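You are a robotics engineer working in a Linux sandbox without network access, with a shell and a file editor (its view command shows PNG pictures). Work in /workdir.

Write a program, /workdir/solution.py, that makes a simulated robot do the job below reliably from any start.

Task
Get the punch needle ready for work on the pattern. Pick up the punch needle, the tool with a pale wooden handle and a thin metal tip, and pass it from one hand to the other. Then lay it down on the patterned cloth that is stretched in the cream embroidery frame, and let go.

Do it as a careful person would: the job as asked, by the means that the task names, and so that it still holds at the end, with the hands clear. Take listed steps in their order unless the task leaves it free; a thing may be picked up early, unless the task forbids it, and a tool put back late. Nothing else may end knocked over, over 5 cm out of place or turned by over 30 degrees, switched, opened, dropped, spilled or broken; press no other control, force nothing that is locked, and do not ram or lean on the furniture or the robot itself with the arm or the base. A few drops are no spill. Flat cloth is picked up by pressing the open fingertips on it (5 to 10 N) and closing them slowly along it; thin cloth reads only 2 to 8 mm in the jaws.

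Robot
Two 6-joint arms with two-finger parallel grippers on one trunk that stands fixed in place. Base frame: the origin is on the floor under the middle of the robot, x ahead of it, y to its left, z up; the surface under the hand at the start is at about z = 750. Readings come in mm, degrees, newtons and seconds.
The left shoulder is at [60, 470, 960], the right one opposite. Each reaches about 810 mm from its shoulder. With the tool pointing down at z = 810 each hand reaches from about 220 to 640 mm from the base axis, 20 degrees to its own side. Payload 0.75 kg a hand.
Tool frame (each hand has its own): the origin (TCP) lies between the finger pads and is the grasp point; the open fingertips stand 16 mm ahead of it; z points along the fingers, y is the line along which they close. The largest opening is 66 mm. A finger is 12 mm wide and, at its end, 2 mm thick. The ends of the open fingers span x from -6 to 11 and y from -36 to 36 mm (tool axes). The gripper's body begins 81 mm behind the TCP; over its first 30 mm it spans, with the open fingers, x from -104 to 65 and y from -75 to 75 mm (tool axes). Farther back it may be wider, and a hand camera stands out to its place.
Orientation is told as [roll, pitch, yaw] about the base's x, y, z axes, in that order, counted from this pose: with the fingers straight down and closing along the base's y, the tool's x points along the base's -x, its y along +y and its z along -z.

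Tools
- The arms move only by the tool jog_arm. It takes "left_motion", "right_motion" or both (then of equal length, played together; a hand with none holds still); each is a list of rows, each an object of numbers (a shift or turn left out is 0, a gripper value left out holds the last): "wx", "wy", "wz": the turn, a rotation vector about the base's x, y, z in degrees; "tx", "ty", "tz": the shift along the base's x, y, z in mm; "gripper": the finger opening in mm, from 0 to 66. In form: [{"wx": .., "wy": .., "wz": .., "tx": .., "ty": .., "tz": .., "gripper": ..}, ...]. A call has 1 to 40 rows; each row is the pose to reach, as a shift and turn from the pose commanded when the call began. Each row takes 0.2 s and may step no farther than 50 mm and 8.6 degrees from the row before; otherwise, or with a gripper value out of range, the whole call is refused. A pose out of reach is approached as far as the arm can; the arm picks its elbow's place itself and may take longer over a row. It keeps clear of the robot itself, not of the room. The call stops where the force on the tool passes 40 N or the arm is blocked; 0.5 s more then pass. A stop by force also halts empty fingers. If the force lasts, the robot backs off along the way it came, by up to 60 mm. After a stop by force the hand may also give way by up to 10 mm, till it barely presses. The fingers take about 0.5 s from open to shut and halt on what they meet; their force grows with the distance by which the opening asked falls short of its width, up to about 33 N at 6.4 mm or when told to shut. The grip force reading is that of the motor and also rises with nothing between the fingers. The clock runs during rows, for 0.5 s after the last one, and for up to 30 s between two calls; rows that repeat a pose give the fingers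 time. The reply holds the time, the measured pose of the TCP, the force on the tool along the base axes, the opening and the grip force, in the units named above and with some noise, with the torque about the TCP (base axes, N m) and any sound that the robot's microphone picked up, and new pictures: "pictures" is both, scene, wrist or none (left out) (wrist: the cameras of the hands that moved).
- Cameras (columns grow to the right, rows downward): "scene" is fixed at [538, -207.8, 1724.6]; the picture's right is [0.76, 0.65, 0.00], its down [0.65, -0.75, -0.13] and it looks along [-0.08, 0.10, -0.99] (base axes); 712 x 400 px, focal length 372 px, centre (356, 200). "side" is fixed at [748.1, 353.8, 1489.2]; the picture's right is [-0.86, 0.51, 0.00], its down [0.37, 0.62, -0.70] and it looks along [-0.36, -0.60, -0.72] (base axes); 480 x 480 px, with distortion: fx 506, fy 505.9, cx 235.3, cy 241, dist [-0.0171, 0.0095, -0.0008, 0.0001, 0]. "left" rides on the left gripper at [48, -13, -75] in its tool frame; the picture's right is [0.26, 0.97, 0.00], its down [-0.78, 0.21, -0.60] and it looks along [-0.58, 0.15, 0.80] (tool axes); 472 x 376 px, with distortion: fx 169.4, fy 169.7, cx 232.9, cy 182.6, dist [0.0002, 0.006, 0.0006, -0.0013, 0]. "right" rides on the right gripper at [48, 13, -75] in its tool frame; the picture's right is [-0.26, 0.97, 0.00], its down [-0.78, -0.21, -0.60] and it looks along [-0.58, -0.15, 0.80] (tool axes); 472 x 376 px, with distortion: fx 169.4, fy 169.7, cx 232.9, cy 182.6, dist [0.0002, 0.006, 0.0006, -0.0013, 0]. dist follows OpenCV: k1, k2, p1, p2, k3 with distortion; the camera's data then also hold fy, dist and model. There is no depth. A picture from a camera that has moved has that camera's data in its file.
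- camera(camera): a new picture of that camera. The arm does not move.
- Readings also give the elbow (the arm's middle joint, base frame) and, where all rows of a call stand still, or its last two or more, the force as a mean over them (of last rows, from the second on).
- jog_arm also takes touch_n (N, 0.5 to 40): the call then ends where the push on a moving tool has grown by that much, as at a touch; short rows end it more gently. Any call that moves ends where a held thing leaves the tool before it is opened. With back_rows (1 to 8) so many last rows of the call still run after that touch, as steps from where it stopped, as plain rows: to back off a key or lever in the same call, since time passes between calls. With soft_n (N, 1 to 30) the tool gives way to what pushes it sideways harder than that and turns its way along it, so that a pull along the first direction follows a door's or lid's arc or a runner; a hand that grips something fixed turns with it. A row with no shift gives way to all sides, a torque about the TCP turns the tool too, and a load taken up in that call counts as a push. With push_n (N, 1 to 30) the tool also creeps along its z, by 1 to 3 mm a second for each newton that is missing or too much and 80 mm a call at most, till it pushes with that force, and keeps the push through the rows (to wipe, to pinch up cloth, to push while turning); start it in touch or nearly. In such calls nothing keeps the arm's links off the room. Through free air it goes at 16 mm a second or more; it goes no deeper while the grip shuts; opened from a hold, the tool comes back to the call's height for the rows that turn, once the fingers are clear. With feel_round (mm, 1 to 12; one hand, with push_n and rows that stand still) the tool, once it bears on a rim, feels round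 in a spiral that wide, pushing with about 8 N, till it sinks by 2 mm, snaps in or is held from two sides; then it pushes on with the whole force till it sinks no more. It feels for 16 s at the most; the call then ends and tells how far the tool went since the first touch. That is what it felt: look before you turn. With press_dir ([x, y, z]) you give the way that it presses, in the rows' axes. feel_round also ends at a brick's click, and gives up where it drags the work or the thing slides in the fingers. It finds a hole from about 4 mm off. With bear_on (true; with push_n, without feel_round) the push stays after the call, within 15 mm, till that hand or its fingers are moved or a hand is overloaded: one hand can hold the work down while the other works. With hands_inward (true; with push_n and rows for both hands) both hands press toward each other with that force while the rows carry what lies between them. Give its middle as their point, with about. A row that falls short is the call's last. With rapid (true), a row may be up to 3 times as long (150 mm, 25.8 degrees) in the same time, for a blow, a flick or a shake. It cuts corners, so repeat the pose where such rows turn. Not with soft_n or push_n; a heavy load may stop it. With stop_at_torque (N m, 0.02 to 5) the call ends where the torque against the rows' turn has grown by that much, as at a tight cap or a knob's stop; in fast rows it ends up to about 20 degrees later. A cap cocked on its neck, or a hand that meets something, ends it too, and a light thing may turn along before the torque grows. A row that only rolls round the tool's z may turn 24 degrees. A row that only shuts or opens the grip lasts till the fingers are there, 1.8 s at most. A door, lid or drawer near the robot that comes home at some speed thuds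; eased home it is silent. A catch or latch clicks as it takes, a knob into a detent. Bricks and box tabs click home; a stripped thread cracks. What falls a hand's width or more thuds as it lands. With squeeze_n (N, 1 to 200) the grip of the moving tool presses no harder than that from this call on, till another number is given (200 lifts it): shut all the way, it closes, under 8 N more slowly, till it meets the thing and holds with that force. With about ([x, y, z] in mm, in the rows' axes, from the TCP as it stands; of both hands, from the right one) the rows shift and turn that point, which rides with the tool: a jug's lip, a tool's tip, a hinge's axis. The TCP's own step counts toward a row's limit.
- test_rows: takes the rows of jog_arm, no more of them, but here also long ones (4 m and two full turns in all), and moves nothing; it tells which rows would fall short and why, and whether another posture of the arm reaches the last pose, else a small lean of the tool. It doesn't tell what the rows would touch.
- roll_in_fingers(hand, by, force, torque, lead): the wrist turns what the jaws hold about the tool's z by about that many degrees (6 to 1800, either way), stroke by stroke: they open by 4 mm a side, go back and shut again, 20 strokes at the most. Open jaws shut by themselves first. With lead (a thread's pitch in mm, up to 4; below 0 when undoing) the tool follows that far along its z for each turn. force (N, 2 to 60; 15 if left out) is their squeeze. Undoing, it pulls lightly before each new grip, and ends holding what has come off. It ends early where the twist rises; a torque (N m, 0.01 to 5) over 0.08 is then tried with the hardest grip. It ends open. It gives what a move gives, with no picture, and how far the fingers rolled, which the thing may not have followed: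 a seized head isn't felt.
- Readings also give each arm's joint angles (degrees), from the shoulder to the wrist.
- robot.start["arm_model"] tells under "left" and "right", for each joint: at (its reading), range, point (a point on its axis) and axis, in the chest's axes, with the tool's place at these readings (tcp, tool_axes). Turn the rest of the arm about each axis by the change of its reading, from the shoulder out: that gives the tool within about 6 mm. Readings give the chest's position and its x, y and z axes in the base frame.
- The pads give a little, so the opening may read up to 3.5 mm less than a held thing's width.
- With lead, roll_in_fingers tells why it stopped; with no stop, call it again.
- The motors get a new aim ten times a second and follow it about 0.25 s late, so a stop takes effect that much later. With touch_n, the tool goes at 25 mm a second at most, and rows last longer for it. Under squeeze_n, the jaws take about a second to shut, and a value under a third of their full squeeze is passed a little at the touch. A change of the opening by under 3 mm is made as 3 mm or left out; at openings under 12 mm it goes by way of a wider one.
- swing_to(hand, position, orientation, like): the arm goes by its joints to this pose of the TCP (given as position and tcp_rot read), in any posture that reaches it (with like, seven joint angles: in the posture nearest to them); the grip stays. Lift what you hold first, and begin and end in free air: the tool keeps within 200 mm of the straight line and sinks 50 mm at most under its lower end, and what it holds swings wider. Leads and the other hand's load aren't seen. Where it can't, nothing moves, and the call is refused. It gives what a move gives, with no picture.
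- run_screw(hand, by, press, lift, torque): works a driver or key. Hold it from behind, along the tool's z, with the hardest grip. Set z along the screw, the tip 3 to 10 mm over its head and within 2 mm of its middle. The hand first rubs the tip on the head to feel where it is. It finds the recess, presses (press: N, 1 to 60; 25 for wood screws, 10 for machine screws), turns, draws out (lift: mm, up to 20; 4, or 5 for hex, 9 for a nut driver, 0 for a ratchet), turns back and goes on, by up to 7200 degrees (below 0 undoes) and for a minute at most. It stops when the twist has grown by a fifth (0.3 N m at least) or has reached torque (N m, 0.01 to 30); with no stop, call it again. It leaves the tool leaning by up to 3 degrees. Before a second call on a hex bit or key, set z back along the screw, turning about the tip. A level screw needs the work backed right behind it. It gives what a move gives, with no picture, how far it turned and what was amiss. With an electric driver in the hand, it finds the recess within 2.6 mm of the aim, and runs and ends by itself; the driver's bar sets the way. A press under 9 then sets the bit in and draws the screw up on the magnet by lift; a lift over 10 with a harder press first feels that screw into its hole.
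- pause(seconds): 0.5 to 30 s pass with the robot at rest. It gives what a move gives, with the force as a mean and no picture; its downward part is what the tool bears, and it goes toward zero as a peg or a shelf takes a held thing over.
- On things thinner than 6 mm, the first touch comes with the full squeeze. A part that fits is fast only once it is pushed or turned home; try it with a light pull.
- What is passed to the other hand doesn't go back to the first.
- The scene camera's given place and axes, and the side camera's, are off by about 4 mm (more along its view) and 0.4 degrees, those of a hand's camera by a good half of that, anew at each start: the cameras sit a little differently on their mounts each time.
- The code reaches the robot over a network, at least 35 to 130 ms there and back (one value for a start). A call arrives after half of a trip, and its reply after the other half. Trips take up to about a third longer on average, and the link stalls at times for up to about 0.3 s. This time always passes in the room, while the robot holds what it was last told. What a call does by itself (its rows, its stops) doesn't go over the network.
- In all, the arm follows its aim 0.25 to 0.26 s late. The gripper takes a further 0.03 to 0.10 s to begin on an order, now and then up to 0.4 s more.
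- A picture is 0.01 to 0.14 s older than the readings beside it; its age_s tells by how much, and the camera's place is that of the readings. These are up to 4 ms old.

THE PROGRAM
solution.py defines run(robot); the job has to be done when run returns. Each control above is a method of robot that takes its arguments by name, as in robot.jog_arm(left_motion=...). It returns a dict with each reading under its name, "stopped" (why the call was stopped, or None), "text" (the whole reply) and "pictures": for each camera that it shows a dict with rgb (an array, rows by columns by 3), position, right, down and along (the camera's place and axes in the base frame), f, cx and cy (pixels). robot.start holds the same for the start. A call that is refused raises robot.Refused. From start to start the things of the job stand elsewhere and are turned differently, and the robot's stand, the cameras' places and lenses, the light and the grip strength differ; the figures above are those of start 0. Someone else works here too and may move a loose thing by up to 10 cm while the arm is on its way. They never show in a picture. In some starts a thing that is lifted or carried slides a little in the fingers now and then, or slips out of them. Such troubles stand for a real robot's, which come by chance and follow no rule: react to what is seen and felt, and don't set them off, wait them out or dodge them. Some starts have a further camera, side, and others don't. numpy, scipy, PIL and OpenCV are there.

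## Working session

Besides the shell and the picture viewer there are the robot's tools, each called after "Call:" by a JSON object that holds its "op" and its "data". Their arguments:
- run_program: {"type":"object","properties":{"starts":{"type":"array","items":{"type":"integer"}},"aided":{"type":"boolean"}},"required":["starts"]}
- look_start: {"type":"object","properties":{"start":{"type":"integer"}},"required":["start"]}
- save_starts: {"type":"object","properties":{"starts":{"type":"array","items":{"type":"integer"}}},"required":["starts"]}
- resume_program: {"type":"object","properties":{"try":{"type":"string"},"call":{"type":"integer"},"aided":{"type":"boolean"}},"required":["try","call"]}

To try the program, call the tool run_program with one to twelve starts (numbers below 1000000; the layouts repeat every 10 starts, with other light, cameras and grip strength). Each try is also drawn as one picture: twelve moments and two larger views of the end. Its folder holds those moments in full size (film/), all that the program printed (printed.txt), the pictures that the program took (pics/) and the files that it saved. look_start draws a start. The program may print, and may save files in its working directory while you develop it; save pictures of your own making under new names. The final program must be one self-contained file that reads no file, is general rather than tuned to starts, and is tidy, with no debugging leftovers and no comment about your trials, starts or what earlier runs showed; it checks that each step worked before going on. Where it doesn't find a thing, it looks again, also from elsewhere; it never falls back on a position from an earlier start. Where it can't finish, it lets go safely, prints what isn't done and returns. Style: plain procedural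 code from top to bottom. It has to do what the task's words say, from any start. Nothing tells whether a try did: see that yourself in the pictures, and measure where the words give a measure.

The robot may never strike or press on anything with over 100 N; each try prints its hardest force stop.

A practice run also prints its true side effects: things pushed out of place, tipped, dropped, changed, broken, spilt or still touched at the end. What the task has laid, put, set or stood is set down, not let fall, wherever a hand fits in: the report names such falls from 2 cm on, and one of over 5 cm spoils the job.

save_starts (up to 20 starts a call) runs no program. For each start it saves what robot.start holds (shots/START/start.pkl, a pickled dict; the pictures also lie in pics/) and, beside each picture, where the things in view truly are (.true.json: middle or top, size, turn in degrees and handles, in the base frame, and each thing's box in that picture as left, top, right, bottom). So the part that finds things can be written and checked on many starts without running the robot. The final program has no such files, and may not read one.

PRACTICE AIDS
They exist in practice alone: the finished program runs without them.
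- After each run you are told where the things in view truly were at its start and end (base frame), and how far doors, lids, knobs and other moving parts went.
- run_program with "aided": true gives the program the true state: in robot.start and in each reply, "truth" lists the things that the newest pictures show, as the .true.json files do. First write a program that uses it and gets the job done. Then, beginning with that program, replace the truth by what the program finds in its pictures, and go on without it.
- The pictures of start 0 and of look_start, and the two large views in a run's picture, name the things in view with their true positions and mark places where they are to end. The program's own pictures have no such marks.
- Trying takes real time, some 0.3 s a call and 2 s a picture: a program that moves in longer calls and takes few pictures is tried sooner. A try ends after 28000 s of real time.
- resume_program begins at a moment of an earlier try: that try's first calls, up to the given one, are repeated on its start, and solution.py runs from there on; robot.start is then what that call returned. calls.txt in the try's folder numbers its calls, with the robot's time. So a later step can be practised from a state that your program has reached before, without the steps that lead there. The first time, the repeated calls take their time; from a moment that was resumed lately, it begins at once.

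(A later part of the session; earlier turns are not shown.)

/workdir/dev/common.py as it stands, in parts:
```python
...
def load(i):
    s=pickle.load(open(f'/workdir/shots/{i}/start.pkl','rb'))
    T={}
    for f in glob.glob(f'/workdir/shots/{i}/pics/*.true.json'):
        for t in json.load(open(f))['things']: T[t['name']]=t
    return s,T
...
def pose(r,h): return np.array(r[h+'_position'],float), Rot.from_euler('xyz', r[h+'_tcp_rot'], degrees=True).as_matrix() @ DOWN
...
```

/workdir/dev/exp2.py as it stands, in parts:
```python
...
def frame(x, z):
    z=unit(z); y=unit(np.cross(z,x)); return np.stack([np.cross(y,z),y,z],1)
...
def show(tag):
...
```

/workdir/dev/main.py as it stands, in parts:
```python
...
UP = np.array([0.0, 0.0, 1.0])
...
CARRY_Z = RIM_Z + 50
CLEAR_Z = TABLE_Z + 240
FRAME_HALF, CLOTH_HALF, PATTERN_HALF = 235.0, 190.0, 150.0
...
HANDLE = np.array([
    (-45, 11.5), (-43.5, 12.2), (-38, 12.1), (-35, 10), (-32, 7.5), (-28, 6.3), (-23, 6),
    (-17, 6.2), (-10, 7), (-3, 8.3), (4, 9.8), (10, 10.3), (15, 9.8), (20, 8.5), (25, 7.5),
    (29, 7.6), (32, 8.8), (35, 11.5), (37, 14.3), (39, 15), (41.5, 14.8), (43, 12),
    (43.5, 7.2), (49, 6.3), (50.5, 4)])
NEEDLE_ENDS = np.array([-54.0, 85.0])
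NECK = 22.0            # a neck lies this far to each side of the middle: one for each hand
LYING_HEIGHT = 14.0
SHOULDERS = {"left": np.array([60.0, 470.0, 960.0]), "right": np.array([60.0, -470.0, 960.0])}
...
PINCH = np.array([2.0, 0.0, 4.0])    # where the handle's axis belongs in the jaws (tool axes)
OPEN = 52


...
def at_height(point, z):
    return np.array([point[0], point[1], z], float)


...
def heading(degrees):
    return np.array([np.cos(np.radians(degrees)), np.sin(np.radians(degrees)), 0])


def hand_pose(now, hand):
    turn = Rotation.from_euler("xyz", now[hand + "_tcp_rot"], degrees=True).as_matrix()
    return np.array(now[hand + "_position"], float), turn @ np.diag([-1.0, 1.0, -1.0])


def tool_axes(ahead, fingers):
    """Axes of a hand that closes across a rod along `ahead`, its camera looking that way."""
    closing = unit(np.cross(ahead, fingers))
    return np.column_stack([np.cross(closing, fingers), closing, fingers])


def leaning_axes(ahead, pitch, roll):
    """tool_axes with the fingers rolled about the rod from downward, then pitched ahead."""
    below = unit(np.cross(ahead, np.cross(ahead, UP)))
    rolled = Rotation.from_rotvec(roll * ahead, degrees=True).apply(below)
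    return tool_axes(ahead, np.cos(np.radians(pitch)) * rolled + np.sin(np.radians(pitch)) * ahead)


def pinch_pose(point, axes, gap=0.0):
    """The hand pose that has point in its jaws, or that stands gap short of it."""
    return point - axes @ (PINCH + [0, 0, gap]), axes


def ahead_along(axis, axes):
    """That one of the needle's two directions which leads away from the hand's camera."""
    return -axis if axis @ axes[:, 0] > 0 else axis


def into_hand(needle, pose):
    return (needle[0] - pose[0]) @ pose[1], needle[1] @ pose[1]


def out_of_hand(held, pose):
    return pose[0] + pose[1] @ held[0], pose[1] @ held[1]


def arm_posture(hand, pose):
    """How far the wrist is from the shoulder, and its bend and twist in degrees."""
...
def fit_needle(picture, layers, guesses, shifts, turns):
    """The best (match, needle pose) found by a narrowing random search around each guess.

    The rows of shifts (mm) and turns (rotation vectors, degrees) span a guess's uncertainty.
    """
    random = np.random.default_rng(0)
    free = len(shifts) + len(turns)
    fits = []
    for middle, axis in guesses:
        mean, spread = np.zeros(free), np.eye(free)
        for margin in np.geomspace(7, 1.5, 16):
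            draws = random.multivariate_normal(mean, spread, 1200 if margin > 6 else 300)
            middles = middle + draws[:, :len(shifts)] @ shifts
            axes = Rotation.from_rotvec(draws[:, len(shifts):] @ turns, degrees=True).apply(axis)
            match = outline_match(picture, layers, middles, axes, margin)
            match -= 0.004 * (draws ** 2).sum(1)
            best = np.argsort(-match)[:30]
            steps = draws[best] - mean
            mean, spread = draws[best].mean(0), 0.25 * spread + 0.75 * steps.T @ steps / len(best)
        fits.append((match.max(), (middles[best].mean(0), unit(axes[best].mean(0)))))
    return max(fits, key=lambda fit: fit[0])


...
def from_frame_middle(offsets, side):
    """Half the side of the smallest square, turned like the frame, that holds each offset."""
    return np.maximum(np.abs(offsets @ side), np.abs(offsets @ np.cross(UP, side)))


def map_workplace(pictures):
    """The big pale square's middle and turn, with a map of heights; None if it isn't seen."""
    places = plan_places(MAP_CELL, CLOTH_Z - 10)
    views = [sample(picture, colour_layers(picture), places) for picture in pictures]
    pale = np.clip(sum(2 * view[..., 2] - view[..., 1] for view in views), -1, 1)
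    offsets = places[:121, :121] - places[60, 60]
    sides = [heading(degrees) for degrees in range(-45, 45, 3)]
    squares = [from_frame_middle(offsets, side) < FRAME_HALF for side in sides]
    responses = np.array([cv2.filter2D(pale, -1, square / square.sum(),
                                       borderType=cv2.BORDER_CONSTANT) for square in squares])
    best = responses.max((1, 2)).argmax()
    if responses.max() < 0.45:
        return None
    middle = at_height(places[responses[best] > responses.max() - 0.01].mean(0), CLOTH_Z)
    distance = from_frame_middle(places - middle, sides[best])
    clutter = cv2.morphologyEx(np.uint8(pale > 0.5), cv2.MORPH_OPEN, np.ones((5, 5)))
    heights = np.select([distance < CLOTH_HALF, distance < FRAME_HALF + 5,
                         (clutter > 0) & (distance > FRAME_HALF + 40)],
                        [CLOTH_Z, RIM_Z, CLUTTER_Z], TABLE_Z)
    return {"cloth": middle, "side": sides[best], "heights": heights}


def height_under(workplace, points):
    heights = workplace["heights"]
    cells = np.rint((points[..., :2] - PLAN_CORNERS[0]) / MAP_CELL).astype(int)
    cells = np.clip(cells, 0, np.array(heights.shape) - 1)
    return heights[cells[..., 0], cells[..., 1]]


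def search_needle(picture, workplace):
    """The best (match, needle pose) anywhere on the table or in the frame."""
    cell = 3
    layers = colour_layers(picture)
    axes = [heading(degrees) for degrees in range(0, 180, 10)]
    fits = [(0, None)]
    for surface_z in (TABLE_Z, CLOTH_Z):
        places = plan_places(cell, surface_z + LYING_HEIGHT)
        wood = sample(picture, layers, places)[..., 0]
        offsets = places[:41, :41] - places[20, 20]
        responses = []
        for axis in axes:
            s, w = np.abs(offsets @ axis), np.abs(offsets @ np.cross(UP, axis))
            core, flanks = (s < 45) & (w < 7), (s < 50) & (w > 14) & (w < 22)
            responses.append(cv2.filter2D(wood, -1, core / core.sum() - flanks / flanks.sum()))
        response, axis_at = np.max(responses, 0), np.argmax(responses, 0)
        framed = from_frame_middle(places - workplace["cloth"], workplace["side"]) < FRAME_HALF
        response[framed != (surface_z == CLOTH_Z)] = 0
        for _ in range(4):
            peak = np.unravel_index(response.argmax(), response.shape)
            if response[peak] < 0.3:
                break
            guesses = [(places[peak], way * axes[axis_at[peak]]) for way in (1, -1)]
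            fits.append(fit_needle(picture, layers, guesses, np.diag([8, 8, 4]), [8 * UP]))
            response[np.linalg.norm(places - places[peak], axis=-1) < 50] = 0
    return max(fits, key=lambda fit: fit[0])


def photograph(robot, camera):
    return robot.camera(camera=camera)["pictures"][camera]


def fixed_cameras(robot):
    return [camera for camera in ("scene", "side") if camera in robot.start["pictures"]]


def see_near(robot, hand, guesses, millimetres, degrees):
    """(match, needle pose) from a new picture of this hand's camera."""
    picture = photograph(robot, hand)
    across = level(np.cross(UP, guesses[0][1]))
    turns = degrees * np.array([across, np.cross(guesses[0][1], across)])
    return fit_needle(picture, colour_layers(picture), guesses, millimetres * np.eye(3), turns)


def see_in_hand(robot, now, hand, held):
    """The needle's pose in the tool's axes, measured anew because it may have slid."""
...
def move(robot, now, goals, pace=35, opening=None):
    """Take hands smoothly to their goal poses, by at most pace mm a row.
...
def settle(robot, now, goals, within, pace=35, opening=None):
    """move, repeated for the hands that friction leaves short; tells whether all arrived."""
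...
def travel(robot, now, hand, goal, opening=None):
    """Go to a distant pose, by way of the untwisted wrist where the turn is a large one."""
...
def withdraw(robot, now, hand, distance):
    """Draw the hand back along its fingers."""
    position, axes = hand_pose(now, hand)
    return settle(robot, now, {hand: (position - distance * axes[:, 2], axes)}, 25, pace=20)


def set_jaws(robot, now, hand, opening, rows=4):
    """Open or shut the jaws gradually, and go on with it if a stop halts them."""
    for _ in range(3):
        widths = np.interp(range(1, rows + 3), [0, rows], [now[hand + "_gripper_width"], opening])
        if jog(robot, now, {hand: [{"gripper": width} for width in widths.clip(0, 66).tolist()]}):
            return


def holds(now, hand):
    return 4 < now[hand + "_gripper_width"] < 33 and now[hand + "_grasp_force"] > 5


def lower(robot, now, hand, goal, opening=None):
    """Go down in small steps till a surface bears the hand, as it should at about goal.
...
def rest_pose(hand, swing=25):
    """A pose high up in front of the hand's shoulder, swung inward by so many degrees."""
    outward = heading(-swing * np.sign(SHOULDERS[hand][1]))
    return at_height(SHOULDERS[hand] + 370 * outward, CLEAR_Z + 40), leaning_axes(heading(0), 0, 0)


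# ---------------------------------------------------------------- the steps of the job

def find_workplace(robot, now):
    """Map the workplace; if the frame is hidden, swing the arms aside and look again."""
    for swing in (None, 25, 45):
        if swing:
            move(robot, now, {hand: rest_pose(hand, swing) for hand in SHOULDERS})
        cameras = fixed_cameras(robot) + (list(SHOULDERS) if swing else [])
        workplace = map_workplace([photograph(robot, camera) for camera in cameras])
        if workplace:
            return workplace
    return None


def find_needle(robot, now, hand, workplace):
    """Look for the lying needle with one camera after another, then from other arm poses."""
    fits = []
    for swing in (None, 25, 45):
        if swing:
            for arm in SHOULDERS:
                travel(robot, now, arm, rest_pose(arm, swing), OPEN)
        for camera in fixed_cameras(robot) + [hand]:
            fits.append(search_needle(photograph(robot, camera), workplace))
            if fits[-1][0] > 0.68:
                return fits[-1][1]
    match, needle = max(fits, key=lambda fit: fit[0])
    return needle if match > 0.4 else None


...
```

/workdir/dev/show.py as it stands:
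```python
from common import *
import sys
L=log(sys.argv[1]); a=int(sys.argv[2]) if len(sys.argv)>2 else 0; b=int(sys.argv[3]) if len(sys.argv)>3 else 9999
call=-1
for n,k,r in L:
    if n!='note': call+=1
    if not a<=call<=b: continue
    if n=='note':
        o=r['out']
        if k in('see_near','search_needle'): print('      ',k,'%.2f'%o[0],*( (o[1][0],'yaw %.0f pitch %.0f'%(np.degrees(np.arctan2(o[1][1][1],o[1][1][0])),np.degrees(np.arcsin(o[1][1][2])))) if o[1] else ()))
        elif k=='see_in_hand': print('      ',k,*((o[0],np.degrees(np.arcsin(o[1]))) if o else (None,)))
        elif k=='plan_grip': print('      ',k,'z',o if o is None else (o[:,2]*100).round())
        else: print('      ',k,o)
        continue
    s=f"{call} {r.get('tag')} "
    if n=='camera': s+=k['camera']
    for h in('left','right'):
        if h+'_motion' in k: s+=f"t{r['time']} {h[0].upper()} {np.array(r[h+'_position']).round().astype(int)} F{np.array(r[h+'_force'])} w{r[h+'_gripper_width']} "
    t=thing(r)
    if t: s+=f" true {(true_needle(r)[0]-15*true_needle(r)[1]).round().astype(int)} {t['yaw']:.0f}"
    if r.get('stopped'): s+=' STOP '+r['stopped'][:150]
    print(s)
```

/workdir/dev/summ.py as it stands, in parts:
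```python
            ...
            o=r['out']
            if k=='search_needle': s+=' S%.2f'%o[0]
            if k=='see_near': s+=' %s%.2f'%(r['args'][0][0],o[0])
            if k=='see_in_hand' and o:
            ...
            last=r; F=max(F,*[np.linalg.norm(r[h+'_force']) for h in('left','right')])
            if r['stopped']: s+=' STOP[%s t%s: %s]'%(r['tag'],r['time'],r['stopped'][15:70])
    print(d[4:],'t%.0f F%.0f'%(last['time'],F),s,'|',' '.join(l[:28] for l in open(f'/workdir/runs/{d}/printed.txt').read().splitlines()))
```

```bash
cd /workdir/dev; python3 - <<'E'
s=open('main.py').read()
def rep(a,b):
    global s
    assert s.count(a)==1,(s.count(a),a)
    s=s.replace(a,b)
rep('NECK = 22.0 ','NECK = 19.5 ')
rep('''OPEN = 52
''','''HAND_CORNERS = np.array([(x, way * y, z) for way in (1, -1) for x, y, z in (
    (0, 32, -10), (-15, 52, -35), (15, 52, -35), (-35, 75, -81), (35, 75, -81),
    (-104, 30, -81), (65, 30, -81))])
OPEN = 52
''')
rep('''def pinch_pose(point, axes, gap=0.0):
    """The hand pose that has point in its jaws, or that stands gap short of it."""
    return point - axes @ (PINCH + [0, 0, gap]), axes


''','')
rep('''def into_hand(needle, pose):''','''def grip_pose(needle, station, axes, gap):
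    """The hand pose, pointing like axes, gap short of a grip station mm ahead of the middle."""
    ahead = ahead_along(needle[1], axes)
    axes = tool_axes(ahead, axes[:, 2])
    return needle[0] + station * ahead - axes @ (PINCH + [0, 0, gap]), axes


def grip_of(held):
    """The station at which a hand holds the needle, and the fingers' pitch against it."""
    ahead = ahead_along(held[1], np.eye(3))
    return (PINCH - held[0]) @ ahead, np.degrees(np.arcsin(ahead[2]))


def into_hand(needle, pose):''')
rep('''    """The best (match, needle pose) anywhere on the table or in the frame."""''','''    """(match, needle pose) for the likeliest places on the table and in the frame."""''')
rep('''    fits = [(0, None)]
''','''    fits = []
''')
rep('''            response[np.linalg.norm(places - places[peak], axis=-1) < 50] = 0
    return max(fits, key=lambda fit: fit[0])
''','''            response[np.linalg.norm(places - places[peak], axis=-1) < 50] = 0
    return fits
''')
rep('''def search_needle(picture, workplace):''','''def lies_within(half_side, needle, workplace):
    """Whether the whole needle lies in that square about the frame's middle."""
    ends = needle[0] + NEEDLE_ENDS[:, None] * needle[1]
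    return from_frame_middle(ends - workplace["cloth"], workplace["side"]).max() < half_side


def search_needle(picture, workplace):''')
s=s[:s.index('def find_needle(')]+'''def find_needle(robot, now, hand, workplace, misses=()):
    """Look for the lying needle with one camera after another, then from other arm poses.

    A match counts for more on the cloth, where nothing else resembles wood, and for less at the
    places in misses, where a close look has shown no needle.
    """
    best, found = 0.35, None
    for swing in (None, 25, 45):
        if swing:
            for arm in SHOULDERS:
                travel(robot, now, arm, rest_pose(arm, swing), OPEN)
        for camera in fixed_cameras(robot) + [hand]:
            for match, needle in search_needle(photograph(robot, camera), workplace):
                match += 0.3 * lies_within(CLOTH_HALF, needle, workplace)
                match -= 0.25 * sum(np.linalg.norm(needle[0] - miss) < 35 for miss in misses)
                if match > best:
                    best, found = match, needle
            if best > 0.7:
                return found
    return found


def easiest(hand, poses, workplace):
    """The pose that is least leaning, twisted, stretched out and hemmed in; None if none fits."""
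    best, found = np.inf, None
    for position, axes in poses:
        stretch, bend, twist = arm_posture(hand, (position, axes))
        pitch, roll = np.degrees(np.arcsin(axes[2, :2]))
        corners = position + HAND_CORNERS @ axes.T
        room = np.min(corners[:, 2] - height_under(workplace, corners))
        strain = np.linalg.norm([
            roll / 21, pitch / 29, twist / 130, max(abs(twist) - 135, 0) / 5,
            max(stretch - 530, 0) / 22, max(25 - bend, 0) / 8, max(15 - room, 0) / 7])
        if strain < best and stretch < 585 and room > -25:
            best, found = strain, (position, axes)
    return found


def close_in(robot, now, hand, needle, workplace):
    """Approach the needle's nearer neck by sight. Returns the needle's pose, or None if not seen."""
    ways = itertools.product((needle[1], -needle[1]), range(-15, 46, 5), range(-45, 46, 5))
    grip = easiest(hand, [grip_pose(needle, -NECK, leaning_axes(*way), 0) for way in ways], workplace)
    if not (grip and travel(robot, now, hand, grip_pose(needle, -NECK, grip[1], 105), OPEN)):
        return None
    match, needle = see_near(robot, hand, [needle, (needle[0], -needle[1])] * 2, 12, 6)
    for gap in (55, 25):
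        nearer = grip_pose(needle, -NECK, grip[1], gap)
        if match < 0.3 or not settle(robot, now, {hand: nearer}, gap / 5, pace=14):
            return None
        match, needle = see_near(robot, hand, [needle] * 2, 6, 6)
    return needle if match > 0.22 else None


def pick_up(robot, now, hand, needle):
    """Grip the needle that lies just under the hand and lift it. Returns its pose in the hand."""
    goal = grip_pose(needle, -NECK, hand_pose(now, hand)[1], 3)
    if not lower(robot, now, hand, goal, opening=38):
        return None
    position, axes = hand_pose(now, hand)
    if np.linalg.norm(position - goal[0]) > 18:
        return None
    held = into_hand(needle, (position, axes))
    set_jaws(robot, now, hand, 0)
    for _ in range(2):
        if holds(now, hand) and settle(robot, now, {hand: carried((position, axes))}, 25, pace=20):
            return see_in_hand(robot, now, hand, held) if holds(now, hand) else None
    return None


def fetch(robot, now, hand, workplace):
    """Find and pick up the needle, looking anew after a miss. Returns its pose in the hand."""
    misses = []
    for _ in range(6):
        needle = find_needle(robot, now, hand, workplace, misses)
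        if needle is None:
            break
        seen = close_in(robot, now, hand, needle, workplace)
        held = seen and pick_up(robot, now, hand, seen)
        if held:
            return held
        print(f"The {hand} hand did not get the needle; looking again.")
        if not seen:
            misses.append(needle[0])
        let_go_safely(robot, now, hand, workplace)
    return None


def take_over(robot, now, giver, taker, held, workplace):
    """Offer the free neck between the arms and shut the other hand on it.

    Returns the needle's pose in the taker once both hands hold it, else None.
    """
    side = np.sign(SHOULDERS[giver][1])
    pitch = grip_of(held)[1]
    ahead = heading(-side * pitch / 2)
    meeting = np.array([np.clip(workplace["cloth"][0] - 115, 380, 490), 15 * side, CARRY_Z])
    offering, taking = leaning_axes(ahead, pitch, -75 * side), leaning_axes(ahead, 0, 45 * side)
    if not (travel(robot, now, giver, (meeting - offering @ held[0], offering))
            and holds(now, giver)):
        return None
    slid = see_in_hand(robot, now, giver, held)
    guesses = [out_of_hand(pose, hand_pose(now, giver)) for pose in (slid, held)] * 3
    gripped_at = grip_of(slid)[0]
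    station = -np.copysign(max(NECK, 33 - abs(gripped_at)), gripped_at)

    if not travel(robot, now, taker, grip_pose(guesses[0], station, taking, 80), OPEN):
        return None
    for gap, doubt in ((45, 13), (0, 5)):
        match, needle = see_near(robot, taker, guesses, doubt, 7)
        goal = grip_pose(needle, station, taking, gap)
        if not (match > 0.2 and holds(now, giver)
                and settle(robot, now, {taker: goal}, 3 + gap / 10, pace=12)):
            return None
        guesses = [needle] * 4
    taken = into_hand(needle, hand_pose(now, taker))
    set_jaws(robot, now, taker, 0)
    return taken if holds(now, taker) else None


def pass_over(robot, now, giver, taker, held, workplace):
    """Pass the needle on, or put it back if that fails. Returns its pose in the taker, or None."""
    position, axes = hand_pose(now, giver)
    for _ in range(3):
        taken = take_over(robot, now, giver, taker, held, workplace)
        if taken:
            set_jaws(robot, now, giver, 66)
            passed = holds(now, taker)
            withdraw(robot, now, giver, 90)
            if passed:
                return taken
        release(robot, now, taker)
        if not holds(now, giver):
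            break
    travel(robot, now, taker, rest_pose(taker))
    set_down(robot, now, giver, lying_pose(held, position + axes @ held[0], axes, workplace), workplace)
    return None


def lying_pose(held, spot, axes, workplace):
    """The hand pose with these axes that has the needle centred on spot, touching the surface."""
    middle, axis = axes @ held[0], axes @ held[1]
    lowest = np.min(middle[2] + HANDLE[:, 0] * axis[2] - HANDLE[:, 1])
    centre = middle + NEEDLE_ENDS.mean() * axis
    return at_height(spot - centre, height_under(workplace, spot) - lowest), axes


def pose_on_pattern(hand, held, workplace):
    """The easiest hand pose that has the needle lying level in the middle of the cloth."""
    pitch = np.clip(grip_of(held)[1], -30, 40)
    ways = itertools.product(range(-90, 121, 15), range(-25, 26, 5))
    return easiest(hand, [lying_pose(held, workplace["cloth"], leaning_axes(heading(turn), pitch, roll), workplace)
                          for turn, roll in ways], workplace)


def release(robot, now, hand):
    """Open the hand and take it up out of the way."""
    set_jaws(robot, now, hand, max(now[hand + "_gripper_width"], 42), rows=6)
    if hand_pose(now, hand)[0][2] < CLEAR_Z - 50:
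        withdraw(robot, now, hand, 110)


def let_go_safely(robot, now, hand, workplace):
    """release, but only after lowering what the hand still holds to the surface under it."""
    position, axes = hand_pose(now, hand)
    if holds(now, hand):
        surface_z = height_under(workplace, position)
        lower(robot, now, hand, (at_height(position, surface_z + LYING_HEIGHT), axes))
    release(robot, now, hand)


def set_down(robot, now, hand, goal, workplace):
    """Lower the needle from above to goal and let go; False if it was lost or didn't get there."""
    for _ in range(3):
        if (goal and holds(now, hand) and travel(robot, now, hand, carried(goal))
                and settle(robot, now, {hand: (goal[0] + 28 * UP, goal[1])}, 20, pace=12)
                and lower(robot, now, hand, goal) and holds(now, hand)):
            release(robot, now, hand)
            return True
    let_go_safely(robot, now, hand, workplace)
    return False


def lay_on_pattern(robot, now, hand, held, workplace):
    """Carry the needle over the cloth, check there on both of them, and set it down."""
    goal = pose_on_pattern(hand, held, workplace)
    if goal and holds(now, hand) and travel(robot, now, hand, carried(goal)):
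        look_at_frame(robot, workplace, fixed_cameras(robot))
        goal = pose_on_pattern(hand, see_in_hand(robot, now, hand, held), workplace) or goal
    return set_down(robot, now, hand, goal, workplace)


def run(robot):
    now = dict(robot.start)
    workplace = find_workplace(robot, now)
    if not workplace:
        print("Not done: the embroidery frame was not found, so the needle was left alone.")
        return
    taker, giver = sorted(SHOULDERS, key=lambda h: np.linalg.norm(SHOULDERS[h] - workplace["cloth"]))
    travel(robot, now, taker, rest_pose(taker))

    for _ in range(5):
        held = fetch(robot, now, giver, workplace)
        taken = held and pass_over(robot, now, giver, taker, held, workplace)
        if taken or not held:
            break
        print("The needle did not get to the other hand; starting over.")
    if not taken:
        rest(robot, now)
        print("Not done: the needle was not", "passed over" if held else "picked up and passed over",
              "and is not on the pattern.")
        return

    for attempt in range(5):
        held = fetch(robot, now, taker, workplace) if attempt else taken
        laid = held and lay_on_pattern(robot, now, taker, held, workplace)
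        rest(robot, now)
        if not held:
            break
        look_at_frame(robot, workplace, fixed_cameras(robot))
        needle = laid and find_needle(robot, now, taker, workplace)
        if needle and lies_within(PATTERN_HALF, needle, workplace):
            print("Done: the needle was passed from hand to hand and lies on the pattern.")
            return
    print("Not done: the needle was passed over, but could not be laid on the pattern.")
'''
rep('''        if swing:
            for arm in SHOULDERS:
                travel(robot, now, arm, rest_pose(arm, swing), OPEN)
''','''        if swing:
            rest(robot, now, swing)
''')
rep('''    for swing in (None, 25, 45):
        if swing:
            move(robot, now, {hand: rest_pose(hand, swing) for hand in SHOULDERS})
        cameras = fixed_cameras(robot) + (list(SHOULDERS) if swing else [])
        workplace = map_workplace([photograph(robot, camera) for camera in cameras])
        if workplace:
            return workplace
    return None
''','''    workplace = {}
    look_at_frame(robot, workplace, fixed_cameras(robot))
    for swing in (25, 45):
        if not workplace:
            rest(robot, now, swing)
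            look_at_frame(robot, workplace, fixed_cameras(robot) + list(SHOULDERS))
    return workplace
''')
rep('''def see_near(robot''','''def look_at_frame(robot, workplace, cameras):
    """Bring the map of the workplace up to date, if new pictures show the frame."""
    workplace.update(map_workplace([photograph(robot, camera) for camera in cameras]))


def see_near(robot''')
rep('''with a map of heights; None if it isn't seen."""''','''with a map of heights; empty if it isn't seen."""''')
rep('''    if responses.max() < 0.45:
        return None''','''    if responses.max() < 0.45:
        return {}''')
rep('''

# ---------------------------------------------------------------- the steps''','''

def rest(robot, now, swing=25):
    for hand in SHOULDERS:
        travel(robot, now, hand, rest_pose(hand, swing))


# ---------------------------------------------------------------- the steps''')
open('main.py','w').write(s)
E
cat > recorder.py <<'E'


# ---- development recorder ----
import pickle as _pickle, sys as _sys
_run = run
_LOG = []
def _where():
    f = _sys._getframe(2); names = []
    while f and f.f_code.co_name != 'run':
        if f.f_code.co_name not in ('jog', 'photograph', 'g', '<listcomp>'): names.append(f.f_code.co_name)
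        f = f.f_back
    return '/'.join(names[::-1])
class _Rec:
    def __init__(s, r):
        s._r = r; s.start = r.start; s.Refused = r.Refused; s.hook = None; _LOG.append(('start', {}, r.start))
    def __getattr__(s, n):
        f = getattr(s._r, n)
        def g(**k):
            tag = _where()
            if s.hook: k = s.hook(s, n, k, tag) or k
            o = f(**k); o['tag'] = tag; _LOG.append((n, k, o)); return o
        return g
def _trace(name):
    f = globals()[name]
    def g(*a, **k):
        o = f(*a, **k); _LOG.append(('note', name, {'out': o, 'args': [x for x in a if not isinstance(x, (dict, _Rec)) and name not in ('easiest', 'map_workplace')]})); return o
    globals()[name] = g
for _n in ('see_near', 'see_in_hand', 'search_needle', 'lower', 'easiest', 'map_workplace'):
    _trace(_n)
def _prepare(r): pass
def run(robot):
    r = _Rec(robot)
    try:
        _prepare(r)
        _run(r)
    finally:
        _pickle.dump(_LOG, open('log.pkl', 'wb'))
E
python3 - <<'E'
import re
s=open('/workdir/dev/summ.py').read()
s=s.replace("s+=' S%.2f'%o[0]","s+=' S%.2f'%max([x[0] for x in o]+[0])")
s=s.replace("            if k=='see_near'","            if k=='mark': s+=' <<%s>>'%o\n            if k=='easiest' and not o: s+=' NOPOSE'\n            if k=='map_workplace': s+=' M(%d,%d)'%tuple(o['cloth'][:2]) if o else ' NOMAP'\n            if k=='mark' and o=='go': s=''\n            if k=='see_near'")
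s=s.replace("r['tag'],r['time'],r['stopped'][15:70]","r['tag'].replace('/settle/move',''),r['time'],r['stopped'][28:62]")
s=s.replace("for l in open(f'/workdir/runs/{d}/printed.txt').read().splitlines())","for l in open(f'/workdir/runs/{d}/printed.txt').read().splitlines() if not l.startswith('A move'))").replace('l[:28]','l[:22]')
open('/workdir/dev/summ.py','w').write(s)
s=open('/workdir/dev/show.py').read()
s=s.replace("        if k in('see_near','search_needle')","        if k=='search_needle': o=max(o+[(0,None)],key=lambda x:x[0])\n        if k=='map_workplace': o=o and (o['cloth'],o['side'])\n        if k in('see_near','search_needle')")
s=s.replace("elif k=='plan_grip': print('      ',k,'z',o if o is None else (o[:,2]*100).round())","elif k=='easiest': print('      ',k,o and (o[0].round(),(o[1][:,2]*100).round()))")
open('/workdir/dev/show.py','w').write(s)
E
python3 -c "
import main"; python3 - <<'E'
import sys; sys.path.insert(0,'/workdir/dev')
from common import *
s,T=load(0)
for n,t in T.items(): print(n,{k:v for k,v in t.items() if k in('centre','top','size','yaw')})
print([k for k in s])
E
```

```text
punch needle {'centre': [496.0, 45.0, 764.0], 'size': [139.0, 30.0, 30.0], 'yaw': 151.0}
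stretched cloth {'top': [553.0, -264.0, 810.0], 'size': [300.0, 300.0], 'yaw': -90.0}
embroidery frame {'centre': [555.0, -270.0, 787.0], 'size': [497.0, 483.0, 75.0], 'yaw': -90.0}
white yarn {'centre': [556.0, 263.0, 753.0]}
['stopped', 'text', 'time', 'left_position', 'left_tcp_rot', 'left_force', 'left_ft_torque', 'left_gripper_width', 'left_grasp_force', 'left_joint angles', 'left_elbow', 'right_position', 'right_tcp_rot', 'right_force', 'right_ft_torque', 'right_gripper_width', 'right_grasp_force', 'right_joint angles', 'right_elbow', 'chest position', 'chest axes', 'pictures', 'arm_model']
```

```bash
cd /workdir/dev; cat > inj_move.py <<'E'

# ---- development: the needle lies elsewhere than first seen; no side camera ----
def _prepare(r):
    global find_needle
    rng = np.random.default_rng(int(np.asarray(r.start['pictures']['scene']['rgb']).sum()))
    now = dict(r.start); W = find_workplace(r, now)
    travel(r, now, 'right', rest_pose('right'))
    old = find_needle(r, now, 'left', W)
    held = fetch(r, now, 'left', W)
    cx, cy = W['cloth'][:2]
    while True:
        spot = old[0] + 15 * old[1] + rng.uniform(70, 100) * heading(rng.uniform(0, 360))
        u = Rotation.from_euler('z', rng.uniform(-50, 50), degrees=True).apply(old[1])
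        ends = spot + np.linspace(-70, 70, 9)[:, None] * u
        if ends[:, 0].min() < cx - 190 or ends[:, 1].min() < cy + 262 or ends[:, 0].max() > cx + 130: continue
        ahead = u * np.sign(ahead_along(held[1], np.eye(3)) @ held[1])
        goal = easiest('left', [lying_pose(held, spot, leaning_axes(ahead, grip_of(held)[1] + dp, roll), W) for roll in range(-35, 36, 5) for dp in (0, 5)], W)
        if goal and arm_posture('left', goal)[0] < 570 and abs(arm_posture('left', goal)[2]) < 160: break
    print('moved', old[0].round(), spot.round())
    set_down(r, now, 'left', goal, W)
    rest(r, now); set_jaws(r, now, 'left', 66)
    now['pictures'] = {k: v for k, v in r.start['pictures'].items() if k != 'side'}
    r.start = now
    _LOG.append(('note', 'mark', {'out': 'go'}))
    real = find_needle
    def once(*a):
        global find_needle
        find_needle = real
        return old
    find_needle = once
E
cat main.py recorder.py inj_move.py > ../solution.py
```

```text
(no output)
```

Call:
{"op": "run_program", "data": {"starts": [200,201,202,203,204,205,206,207,208,209], "aided": true}}

```text
start 200: the program crashed; ended at 29 s after 18 calls; force stops 0; side effects: needle is still touched; picture: runs/008_start200/film.png
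truly, at the start (base frame, mm): punch needle middle [496.0, 45.0, 764.0], turned 151.0 degrees; stretched cloth top [553.0, -264.0, 810.0], turned -90.0 degrees; embroidery frame middle [555.0, -271.0, 787.0], turned -90.0 degrees; white yarn middle [556.0, 263.0, 753.0]; pen pot middle [440.0, 475.0, 799.0], turned -90.0 degrees
truly, at the end (base frame, mm): punch needle middle [496.0, 46.0, 764.0], turned 152.0 degrees; stretched cloth top [553.0, -264.0, 810.0], turned -90.0 degrees; white yarn middle [556.0, 263.0, 753.0]; marker pen middle [720.0, 69.0, 759.0], turned -90.0 degrees; embroidery frame middle [555.0, -271.0, 787.0], turned -90.0 degrees; yarn skein middle [755.0, 255.0, 798.0], turned -90.0 degrees; pen pot middle [440.0, 475.0, 799.0], turned -90.0 degrees; kitchen timer middle [580.0, 475.0, 767.0], turned -70.0 degrees; dial middle [580.0, 475.0, 798.0], turned to 0.0 degrees (shut 0.0, open 355.0)
truly, parts that move: dial turns from 0 (shut) to 355 (open) degrees: 0 at the start, 0 to 0 on the way, 0 at the end
Traceback (most recent call last):
  File "solution.py", line 713, in run
    _prepare(r)
    ~~~~~~~~^^^
  File "solution.py", line 725, in _prepare
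    held = fetch(r, now, 'left', W)
  File "solution.py", line 533, in fetch
    held = seen and pick_up(robot, now, hand, seen)
                    ~~~~~~~^^^^^^^^^^^^^^^^^^^^^^^^
  File "solution.py", line 520, in pick_up
    if holds(now, hand) and settle(robot, now, {hand: carried((position, axes))}, 25, pace=20):
                                                      ^^^^^^^
NameError: name 'carried' is not defined

start 201: the program crashed; ended at 28 s after 20 calls; force stops 0; side effects: needle is still touched; picture: runs/008_start201/film.png
truly, at the start (base frame, mm): punch needle middle [530.0, 60.0, 764.0], turned -46.0 degrees; stretched cloth top [553.0, -314.0, 810.0], turned -90.0 degrees; embroidery frame middle [555.0, -320.0, 787.0], turned -90.0 degrees; white yarn middle [556.0, 213.0, 753.0]; pen pot middle [440.0, 425.0, 799.0], turned -90.0 degrees; marker pen middle [720.0, 19.0, 759.0], turned -90.0 degrees
truly, at the end (base frame, mm): punch needle middle [531.0, 59.0, 764.0], turned -45.0 degrees; stretched cloth top [553.0, -314.0, 810.0], turned -90.0 degrees; white yarn middle [556.0, 213.0, 753.0]; marker pen middle [720.0, 19.0, 759.0], turned -90.0 degrees; yarn skein middle [755.0, 205.0, 798.0], turned -90.0 degrees; embroidery frame middle [555.0, -320.0, 787.0], turned -90.0 degrees; pen pot middle [440.0, 425.0, 799.0], turned -90.0 degrees; kitchen timer middle [580.0, 425.0, 767.0], turned -70.0 degrees; dial middle [580.0, 425.0, 798.0], turned to 0.0 degrees (shut 0.0, open 355.0)
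truly, parts that move: dial turns from 0 (shut) to 355 (open) degrees: 0 at the start, 0 to 0 on the way, 0 at the end
Traceback (most recent call last):
  File "solution.py", line 713, in run
    _prepare(r)
    ~~~~~~~~^^^
  File "solution.py", line 725, in _prepare
    held = fetch(r, now, 'left', W)
  File "solution.py", line 533, in fetch
    held = seen and pick_up(robot, now, hand, seen)
                    ~~~~~~~^^^^^^^^^^^^^^^^^^^^^^^^
  File "solution.py", line 520, in pick_up
    if holds(now, hand) and settle(robot, now, {hand: carried((position, axes))}, 25, pace=20):
                                                      ^^^^^^^
NameError: name 'carried' is not defined

start 202: the program crashed; ended at 27 s after 17 calls; force stops 0; side effects: needle is still touched; picture: runs/008_start202/film.png
truly, at the start (base frame, mm): punch needle middle [552.0, 162.0, 764.0], turned 34.0 degrees; stretched cloth top [553.0, -314.0, 810.0], turned -90.0 degrees; embroidery frame middle [555.0, -321.0, 787.0], turned -90.0 degrees; white yarn middle [556.0, 213.0, 753.0]
truly, at the end (base frame, mm): punch needle middle [552.0, 162.0, 764.0], turned 34.0 degrees; stretched cloth top [553.0, -314.0, 810.0], turned -90.0 degrees; white yarn middle [556.0, 213.0, 753.0]; marker pen middle [720.0, 19.0, 759.0], turned -90.0 degrees; yarn skein middle [755.0, 205.0, 798.0], turned -90.0 degrees; kitchen timer middle [580.0, 425.0, 767.0], turned -70.0 degrees; dial middle [580.0, 425.0, 798.0], turned to 0.0 degrees (shut 0.0, open 355.0); embroidery frame middle [555.0, -321.0, 787.0], turned -90.0 degrees; pen pot middle [440.0, 425.0, 799.0], turned -90.0 degrees; lint roller middle [750.0, 425.0, 776.0], turned -6.0 degrees
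truly, parts that move: dial turns from 0 (shut) to 355 (open) degrees: 0 at the start, 0 to 0 on the way, 0 at the end
Traceback (most recent call last):
  File "solution.py", line 713, in run
    _prepare(r)
    ~~~~~~~~^^^
  File "solution.py", line 725, in _prepare
    held = fetch(r, now, 'left', W)
  File "solution.py", line 533, in fetch
    held = seen and pick_up(robot, now, hand, seen)
                    ~~~~~~~^^^^^^^^^^^^^^^^^^^^^^^^
  File "solution.py", line 520, in pick_up
    if holds(now, hand) and settle(robot, now, {hand: carried((position, axes))}, 25, pace=20):
                                                      ^^^^^^^
NameError: name 'carried' is not defined

start 203: the program crashed; ended at 31 s after 19 calls; force stops 0; side effects: needle is still touched; picture: runs/008_start203/film.png
truly, at the start (base frame, mm): punch needle middle [431.0, 109.0, 764.0], turned -82.0 degrees; stretched cloth top [503.0, -264.0, 810.0], turned -90.0 degrees; embroidery frame middle [505.0, -271.0, 787.0], turned -90.0 degrees; white yarn middle [506.0, 263.0, 753.0]; marker pen middle [670.0, 69.0, 759.0], turned -90.0 degrees
truly, at the end (base frame, mm): punch needle middle [433.0, 109.0, 765.0], turned -82.0 degrees; stretched cloth top [503.0, -264.0, 810.0], turned -90.0 degrees; white yarn middle [506.0, 263.0, 753.0]; marker pen middle [670.0, 69.0, 759.0], turned -90.0 degrees; embroidery frame middle [505.0, -271.0, 787.0], turned -90.0 degrees; yarn skein middle [705.0, 255.0, 798.0], turned -90.0 degrees; pen pot middle [390.0, 475.0, 799.0], turned -90.0 degrees; kitchen timer middle [530.0, 475.0, 767.0], turned -70.0 degrees; dial middle [530.0, 475.0, 798.0], turned to 0.0 degrees (shut 0.0, open 355.0)
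truly, parts that move: dial turns from 0 (shut) to 355 (open) degrees: 0 at the start, 0 to 0 on the way, 0 at the end
Traceback (most recent call last):
  File "solution.py", line 713, in run
    _prepare(r)
    ~~~~~~~~^^^
  File "solution.py", line 725, in _prepare
    held = fetch(r, now, 'left', W)
  File "solution.py", line 533, in fetch
    held = seen and pick_up(robot, now, hand, seen)
                    ~~~~~~~^^^^^^^^^^^^^^^^^^^^^^^^
  File "solution.py", line 520, in pick_up
    if holds(now, hand) and settle(robot, now, {hand: carried((position, axes))}, 25, pace=20):
                                                      ^^^^^^^
NameError: name 'carried' is not defined

start 204: the program crashed; ended at 31 s after 20 calls; force stops 0; side effects: needle is still touched; picture: runs/008_start204/film.png
truly, at the start (base frame, mm): punch needle middle [395.0, 64.0, 764.0], turned 114.0 degrees; stretched cloth top [553.0, -264.0, 810.0], turned -90.0 degrees; embroidery frame middle [555.0, -271.0, 787.0], turned -90.0 degrees; white yarn middle [556.0, 263.0, 753.0]; pen pot middle [440.0, 475.0, 799.0], turned -90.0 degrees
truly, at the end (base frame, mm): punch needle middle [397.0, 65.0, 764.0], turned 113.0 degrees; stretched cloth top [553.0, -264.0, 810.0], turned -90.0 degrees; white yarn middle [556.0, 263.0, 753.0]; embroidery frame middle [555.0, -271.0, 787.0], turned -90.0 degrees; marker pen middle [720.0, 69.0, 759.0], turned -90.0 degrees; yarn skein middle [755.0, 255.0, 798.0], turned -90.0 degrees; pen pot middle [440.0, 475.0, 799.0], turned -90.0 degrees; kitchen timer middle [580.0, 475.0, 767.0], turned -70.0 degrees; dial middle [580.0, 475.0, 798.0], turned to 0.0 degrees (shut 0.0, open 355.0)
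truly, parts that move: dial turns from 0 (shut) to 355 (open) degrees: 0 at the start, 0 to 0 on the way, 0 at the end
Traceback (most recent call last):
  File "solution.py", line 713, in run
    _prepare(r)
    ~~~~~~~~^^^
  File "solution.py", line 725, in _prepare
    held = fetch(r, now, 'left', W)
  File "solution.py", line 533, in fetch
    held = seen and pick_up(robot, now, hand, seen)
                    ~~~~~~~^^^^^^^^^^^^^^^^^^^^^^^^
  File "solution.py", line 520, in pick_up
    if holds(now, hand) and settle(robot, now, {hand: carried((position, axes))}, 25, pace=20):
                                                      ^^^^^^^
NameError: name 'carried' is not defined

start 205: the program crashed; ended at 29 s after 19 calls; force stops 0; side effects: needle is still touched; picture: runs/008_start205/film.png
truly, at the start (base frame, mm): punch needle middle [475.0, 116.0, 764.0], turned -165.0 degrees; stretched cloth top [553.0, -314.0, 810.0], turned -90.0 degrees; embroidery frame middle [555.0, -321.0, 787.0], turned -90.0 degrees; white yarn middle [556.0, 213.0, 753.0]
truly, at the end (base frame, mm): punch needle middle [476.0, 116.0, 764.0], turned -165.0 degrees; stretched cloth top [553.0, -314.0, 810.0], turned -90.0 degrees; white yarn middle [556.0, 213.0, 753.0]; marker pen middle [720.0, 19.0, 759.0], turned -90.0 degrees; embroidery frame middle [555.0, -321.0, 787.0], turned -90.0 degrees; yarn skein middle [755.0, 205.0, 798.0], turned -90.0 degrees; pen pot middle [440.0, 425.0, 799.0], turned -90.0 degrees; kitchen timer middle [580.0, 425.0, 767.0], turned -70.0 degrees; dial middle [580.0, 425.0, 798.0], turned to 0.0 degrees (shut 0.0, open 355.0); lint roller middle [750.0, 425.0, 776.0], turned -6.0 degrees
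truly, parts that move: dial turns from 0 (shut) to 355 (open) degrees: 0 at the start, 0 to 0 on the way, 0 at the end
Traceback (most recent call last):
  File "solution.py", line 713, in run
    _prepare(r)
    ~~~~~~~~^^^
  File "solution.py", line 725, in _prepare
    held = fetch(r, now, 'left', W)
  File "solution.py", line 533, in fetch
    held = seen and pick_up(robot, now, hand, seen)
                    ~~~~~~~^^^^^^^^^^^^^^^^^^^^^^^^
  File "solution.py", line 520, in pick_up
    if holds(now, hand) and settle(robot, now, {hand: carried((position, axes))}, 25, pace=20):
                                                      ^^^^^^^
NameError: name 'carried' is not defined

start 206: the program crashed; ended at 29 s after 19 calls; force stops 0; side effects: needle is still touched; picture: runs/008_start206/film.png
truly, at the start (base frame, mm): punch needle middle [431.0, 126.0, 764.0], turned 160.0 degrees; stretched cloth top [503.0, -314.0, 810.0], turned -90.0 degrees; embroidery frame middle [505.0, -321.0, 787.0], turned -90.0 degrees; white yarn middle [506.0, 213.0, 753.0]; pen pot middle [390.0, 425.0, 799.0], turned -90.0 degrees; marker pen middle [670.0, 19.0, 759.0], turned -90.0 degrees; dial middle [530.0, 425.0, 798.0], turned to 0.0 degrees (shut 0.0, open 355.0); kitchen timer middle [530.0, 425.0, 767.0], turned -70.0 degrees; yarn skein middle [705.0, 205.0, 798.0], turned -90.0 degrees
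truly, at the end (base frame, mm): punch needle middle [432.0, 126.0, 764.0], turned 160.0 degrees; stretched cloth top [503.0, -314.0, 810.0], turned -90.0 degrees; white yarn middle [506.0, 213.0, 753.0]; embroidery frame middle [505.0, -321.0, 787.0], turned -90.0 degrees; marker pen middle [670.0, 19.0, 759.0], turned -90.0 degrees; yarn skein middle [705.0, 205.0, 798.0], turned -90.0 degrees; pen pot middle [390.0, 425.0, 799.0], turned -90.0 degrees; kitchen timer middle [530.0, 425.0, 767.0], turned -70.0 degrees; dial middle [530.0, 425.0, 798.0], turned to 0.0 degrees (shut 0.0, open 355.0); lint roller middle [700.0, 425.0, 776.0], turned -6.0 degrees
truly, parts that move: dial turns from 0 (shut) to 355 (open) degrees: 0 at the start, 0 to 0 on the way, 0 at the end
Traceback (most recent call last):
  File "solution.py", line 713, in run
    _prepare(r)
    ~~~~~~~~^^^
  File "solution.py", line 725, in _prepare
    held = fetch(r, now, 'left', W)
  File "solution.py", line 533, in fetch
    held = seen and pick_up(robot, now, hand, seen)
                    ~~~~~~~^^^^^^^^^^^^^^^^^^^^^^^^
  File "solution.py", line 520, in pick_up
    if holds(now, hand) and settle(robot, now, {hand: carried((position, axes))}, 25, pace=20):
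                                                      ^^^^^^^
NameError: name 'carried' is not defined

start 207: the program crashed; ended at 30 s after 20 calls; force stops 0; side effects: needle is still touched; picture: runs/008_start207/film.png
truly, at the start (base frame, mm): punch needle middle [444.0, 141.0, 764.0], turned 165.0 degrees; stretched cloth top [503.0, -264.0, 810.0], turned -90.0 degrees; embroidery frame middle [505.0, -270.0, 787.0], turned -90.0 degrees; white yarn middle [506.0, 263.0, 753.0]; marker pen middle [670.0, 69.0, 759.0], turned -90.0 degrees; pen pot middle [390.0, 475.0, 799.0], turned -90.0 degrees; yarn skein middle [705.0, 255.0, 798.0], turned -90.0 degrees; dial middle [530.0, 475.0, 798.0], turned to 0.0 degrees (shut 0.0, open 355.0); kitchen timer middle [530.0, 475.0, 767.0], turned -70.0 degrees
truly, at the end (base frame, mm): punch needle middle [445.0, 144.0, 765.0], turned 163.0 degrees; stretched cloth top [503.0, -264.0, 810.0], turned -90.0 degrees; white yarn middle [506.0, 263.0, 753.0]; marker pen middle [670.0, 69.0, 759.0], turned -90.0 degrees; embroidery frame middle [505.0, -270.0, 787.0], turned -90.0 degrees; yarn skein middle [705.0, 255.0, 798.0], turned -90.0 degrees; pen pot middle [390.0, 475.0, 799.0], turned -90.0 degrees; kitchen timer middle [530.0, 475.0, 767.0], turned -70.0 degrees; dial middle [530.0, 475.0, 798.0], turned to 0.0 degrees (shut 0.0, open 355.0); lint roller middle [700.0, 475.0, 776.0], turned -6.0 degrees
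truly, parts that move: dial turns from 0 (shut) to 355 (open) degrees: 0 at the start, 0 to 0 on the way, 0 at the end
Traceback (most recent call last):
  File "solution.py", line 713, in run
    _prepare(r)
    ~~~~~~~~^^^
  File "solution.py", line 725, in _prepare
    held = fetch(r, now, 'left', W)
  File "solution.py", line 533, in fetch
    held = seen and pick_up(robot, now, hand, seen)
                    ~~~~~~~^^^^^^^^^^^^^^^^^^^^^^^^
  File "solution.py", line 520, in pick_up
    if holds(now, hand) and settle(robot, now, {hand: carried((position, axes))}, 25, pace=20):
                                                      ^^^^^^^
NameError: name 'carried' is not defined

start 208: the program crashed; ended at 32 s after 20 calls; force stops 0; side effects: needle is still touched; picture: runs/008_start208/film.png
truly, at the start (base frame, mm): punch needle middle [544.0, 135.0, 764.0], turned 92.0 degrees; stretched cloth top [603.0, -265.0, 810.0], turned -90.0 degrees; embroidery frame middle [605.0, -271.0, 787.0], turned -90.0 degrees
truly, at the end (base frame, mm): punch needle middle [542.0, 139.0, 764.0], turned 92.0 degrees; stretched cloth top [603.0, -265.0, 810.0], turned -90.0 degrees; white yarn middle [606.0, 263.0, 753.0]; marker pen middle [770.0, 69.0, 759.0], turned -90.0 degrees; yarn skein middle [805.0, 255.0, 798.0], turned -90.0 degrees; embroidery frame middle [605.0, -271.0, 787.0], turned -90.0 degrees; pen pot middle [490.0, 475.0, 799.0], turned -90.0 degrees; kitchen timer middle [630.0, 475.0, 767.0], turned -70.0 degrees; dial middle [630.0, 475.0, 798.0], turned to 0.0 degrees (shut 0.0, open 355.0); lint roller middle [800.0, 475.0, 776.0], turned -6.0 degrees
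truly, parts that move: dial turns from 0 (shut) to 355 (open) degrees: 0 at the start, 0 to 0 on the way, 0 at the end
Traceback (most recent call last):
  File "solution.py", line 713, in run
    _prepare(r)
    ~~~~~~~~^^^
  File "solution.py", line 725, in _prepare
    held = fetch(r, now, 'left', W)
  File "solution.py", line 533, in fetch
    held = seen and pick_up(robot, now, hand, seen)
                    ~~~~~~~^^^^^^^^^^^^^^^^^^^^^^^^
  File "solution.py", line 520, in pick_up
    if holds(now, hand) and settle(robot, now, {hand: carried((position, axes))}, 25, pace=20):
                                                      ^^^^^^^
NameError: name 'carried' is not defined

start 209: the program crashed; ended at 30 s after 19 calls; force stops 0; side effects: needle is still touched; picture: runs/008_start209/film.png
truly, at the start (base frame, mm): punch needle middle [557.0, 114.0, 764.0], turned 118.0 degrees; stretched cloth top [553.0, -264.0, 810.0], turned -90.0 degrees; embroidery frame middle [555.0, -271.0, 787.0], turned -90.0 degrees; white yarn middle [556.0, 263.0, 753.0]; pen pot middle [440.0, 475.0, 799.0], turned -90.0 degrees
truly, at the end (base frame, mm): punch needle middle [556.0, 112.0, 764.0], turned 119.0 degrees; stretched cloth top [553.0, -264.0, 810.0], turned -90.0 degrees; white yarn middle [556.0, 263.0, 753.0]; marker pen middle [720.0, 69.0, 759.0], turned -90.0 degrees; yarn skein middle [755.0, 255.0, 798.0], turned -90.0 degrees; embroidery frame middle [555.0, -271.0, 787.0], turned -90.0 degrees; kitchen timer middle [580.0, 475.0, 767.0], turned -70.0 degrees; dial middle [580.0, 475.0, 798.0], turned to 0.0 degrees (shut 0.0, open 355.0); pen pot middle [440.0, 475.0, 799.0], turned -90.0 degrees; lint roller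 middle [750.0, 475.0, 776.0], turned -6.0 degrees
truly, parts that move: dial turns from 0 (shut) to 355 (open) degrees: 0 at the start, 0 to 0 on the way, 0 at the end
Traceback (most recent call last):
  File "solution.py", line 713, in run
    _prepare(r)
    ~~~~~~~~^^^
  File "solution.py", line 725, in _prepare
    held = fetch(r, now, 'left', W)
  File "solution.py", line 533, in fetch
    held = seen and pick_up(robot, now, hand, seen)
                    ~~~~~~~^^^^^^^^^^^^^^^^^^^^^^^^
  File "solution.py", line 520, in pick_up
    if holds(now, hand) and settle(robot, now, {hand: carried((position, axes))}, 25, pace=20):
                                                      ^^^^^^^
NameError: name 'carried' is not defined
```

```bash
cd /workdir/dev; python3 summ.py 008
```

```text
(no output)
```

```bash
cd /workdir/dev; python3 - <<'E'
s=open('main.py').read()
s=s.replace('''def grip_of(held):''','''def carried(pose):
    """The pose straight above, at the height at which the needle is carried."""
    return at_height(pose[0], CARRY_Z), pose[1]


def grip_of(held):''')
open('main.py','w').write(s)
E
cat > lint.py <<'E'
import sys,dis,builtins,types
src=open(sys.argv[1]).read(); code=compile(src,'s','exec'); G={}; exec(code,G); used=set()
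def walk(c):
    for i in dis.get_instructions(c):
        if i.opname in('LOAD_GLOBAL','LOAD_NAME'):
            used.add(i.argval)
            if i.argval not in G and not hasattr(builtins,i.argval): print('UNDEFINED',i.argval,'in',c.co_name)
    for k in c.co_consts:
        if isinstance(k,types.CodeType): walk(k)
walk(code)
print('unused:',[n for n in G if n not in used and not n.startswith('_') and n!='run'])
E
cat > build.sh <<'E'
cd /workdir/dev; cat main.py "$@" > ../solution.py; python3 lint.py ../solution.py; awk 'length>100{print "long line",FNR}' main.py | xargs
E
sh build.sh recorder.py inj_move.py
```

```text
unused: []
long line 500 long line 502 long line 595 long line 611 long line 658 long line 669
```

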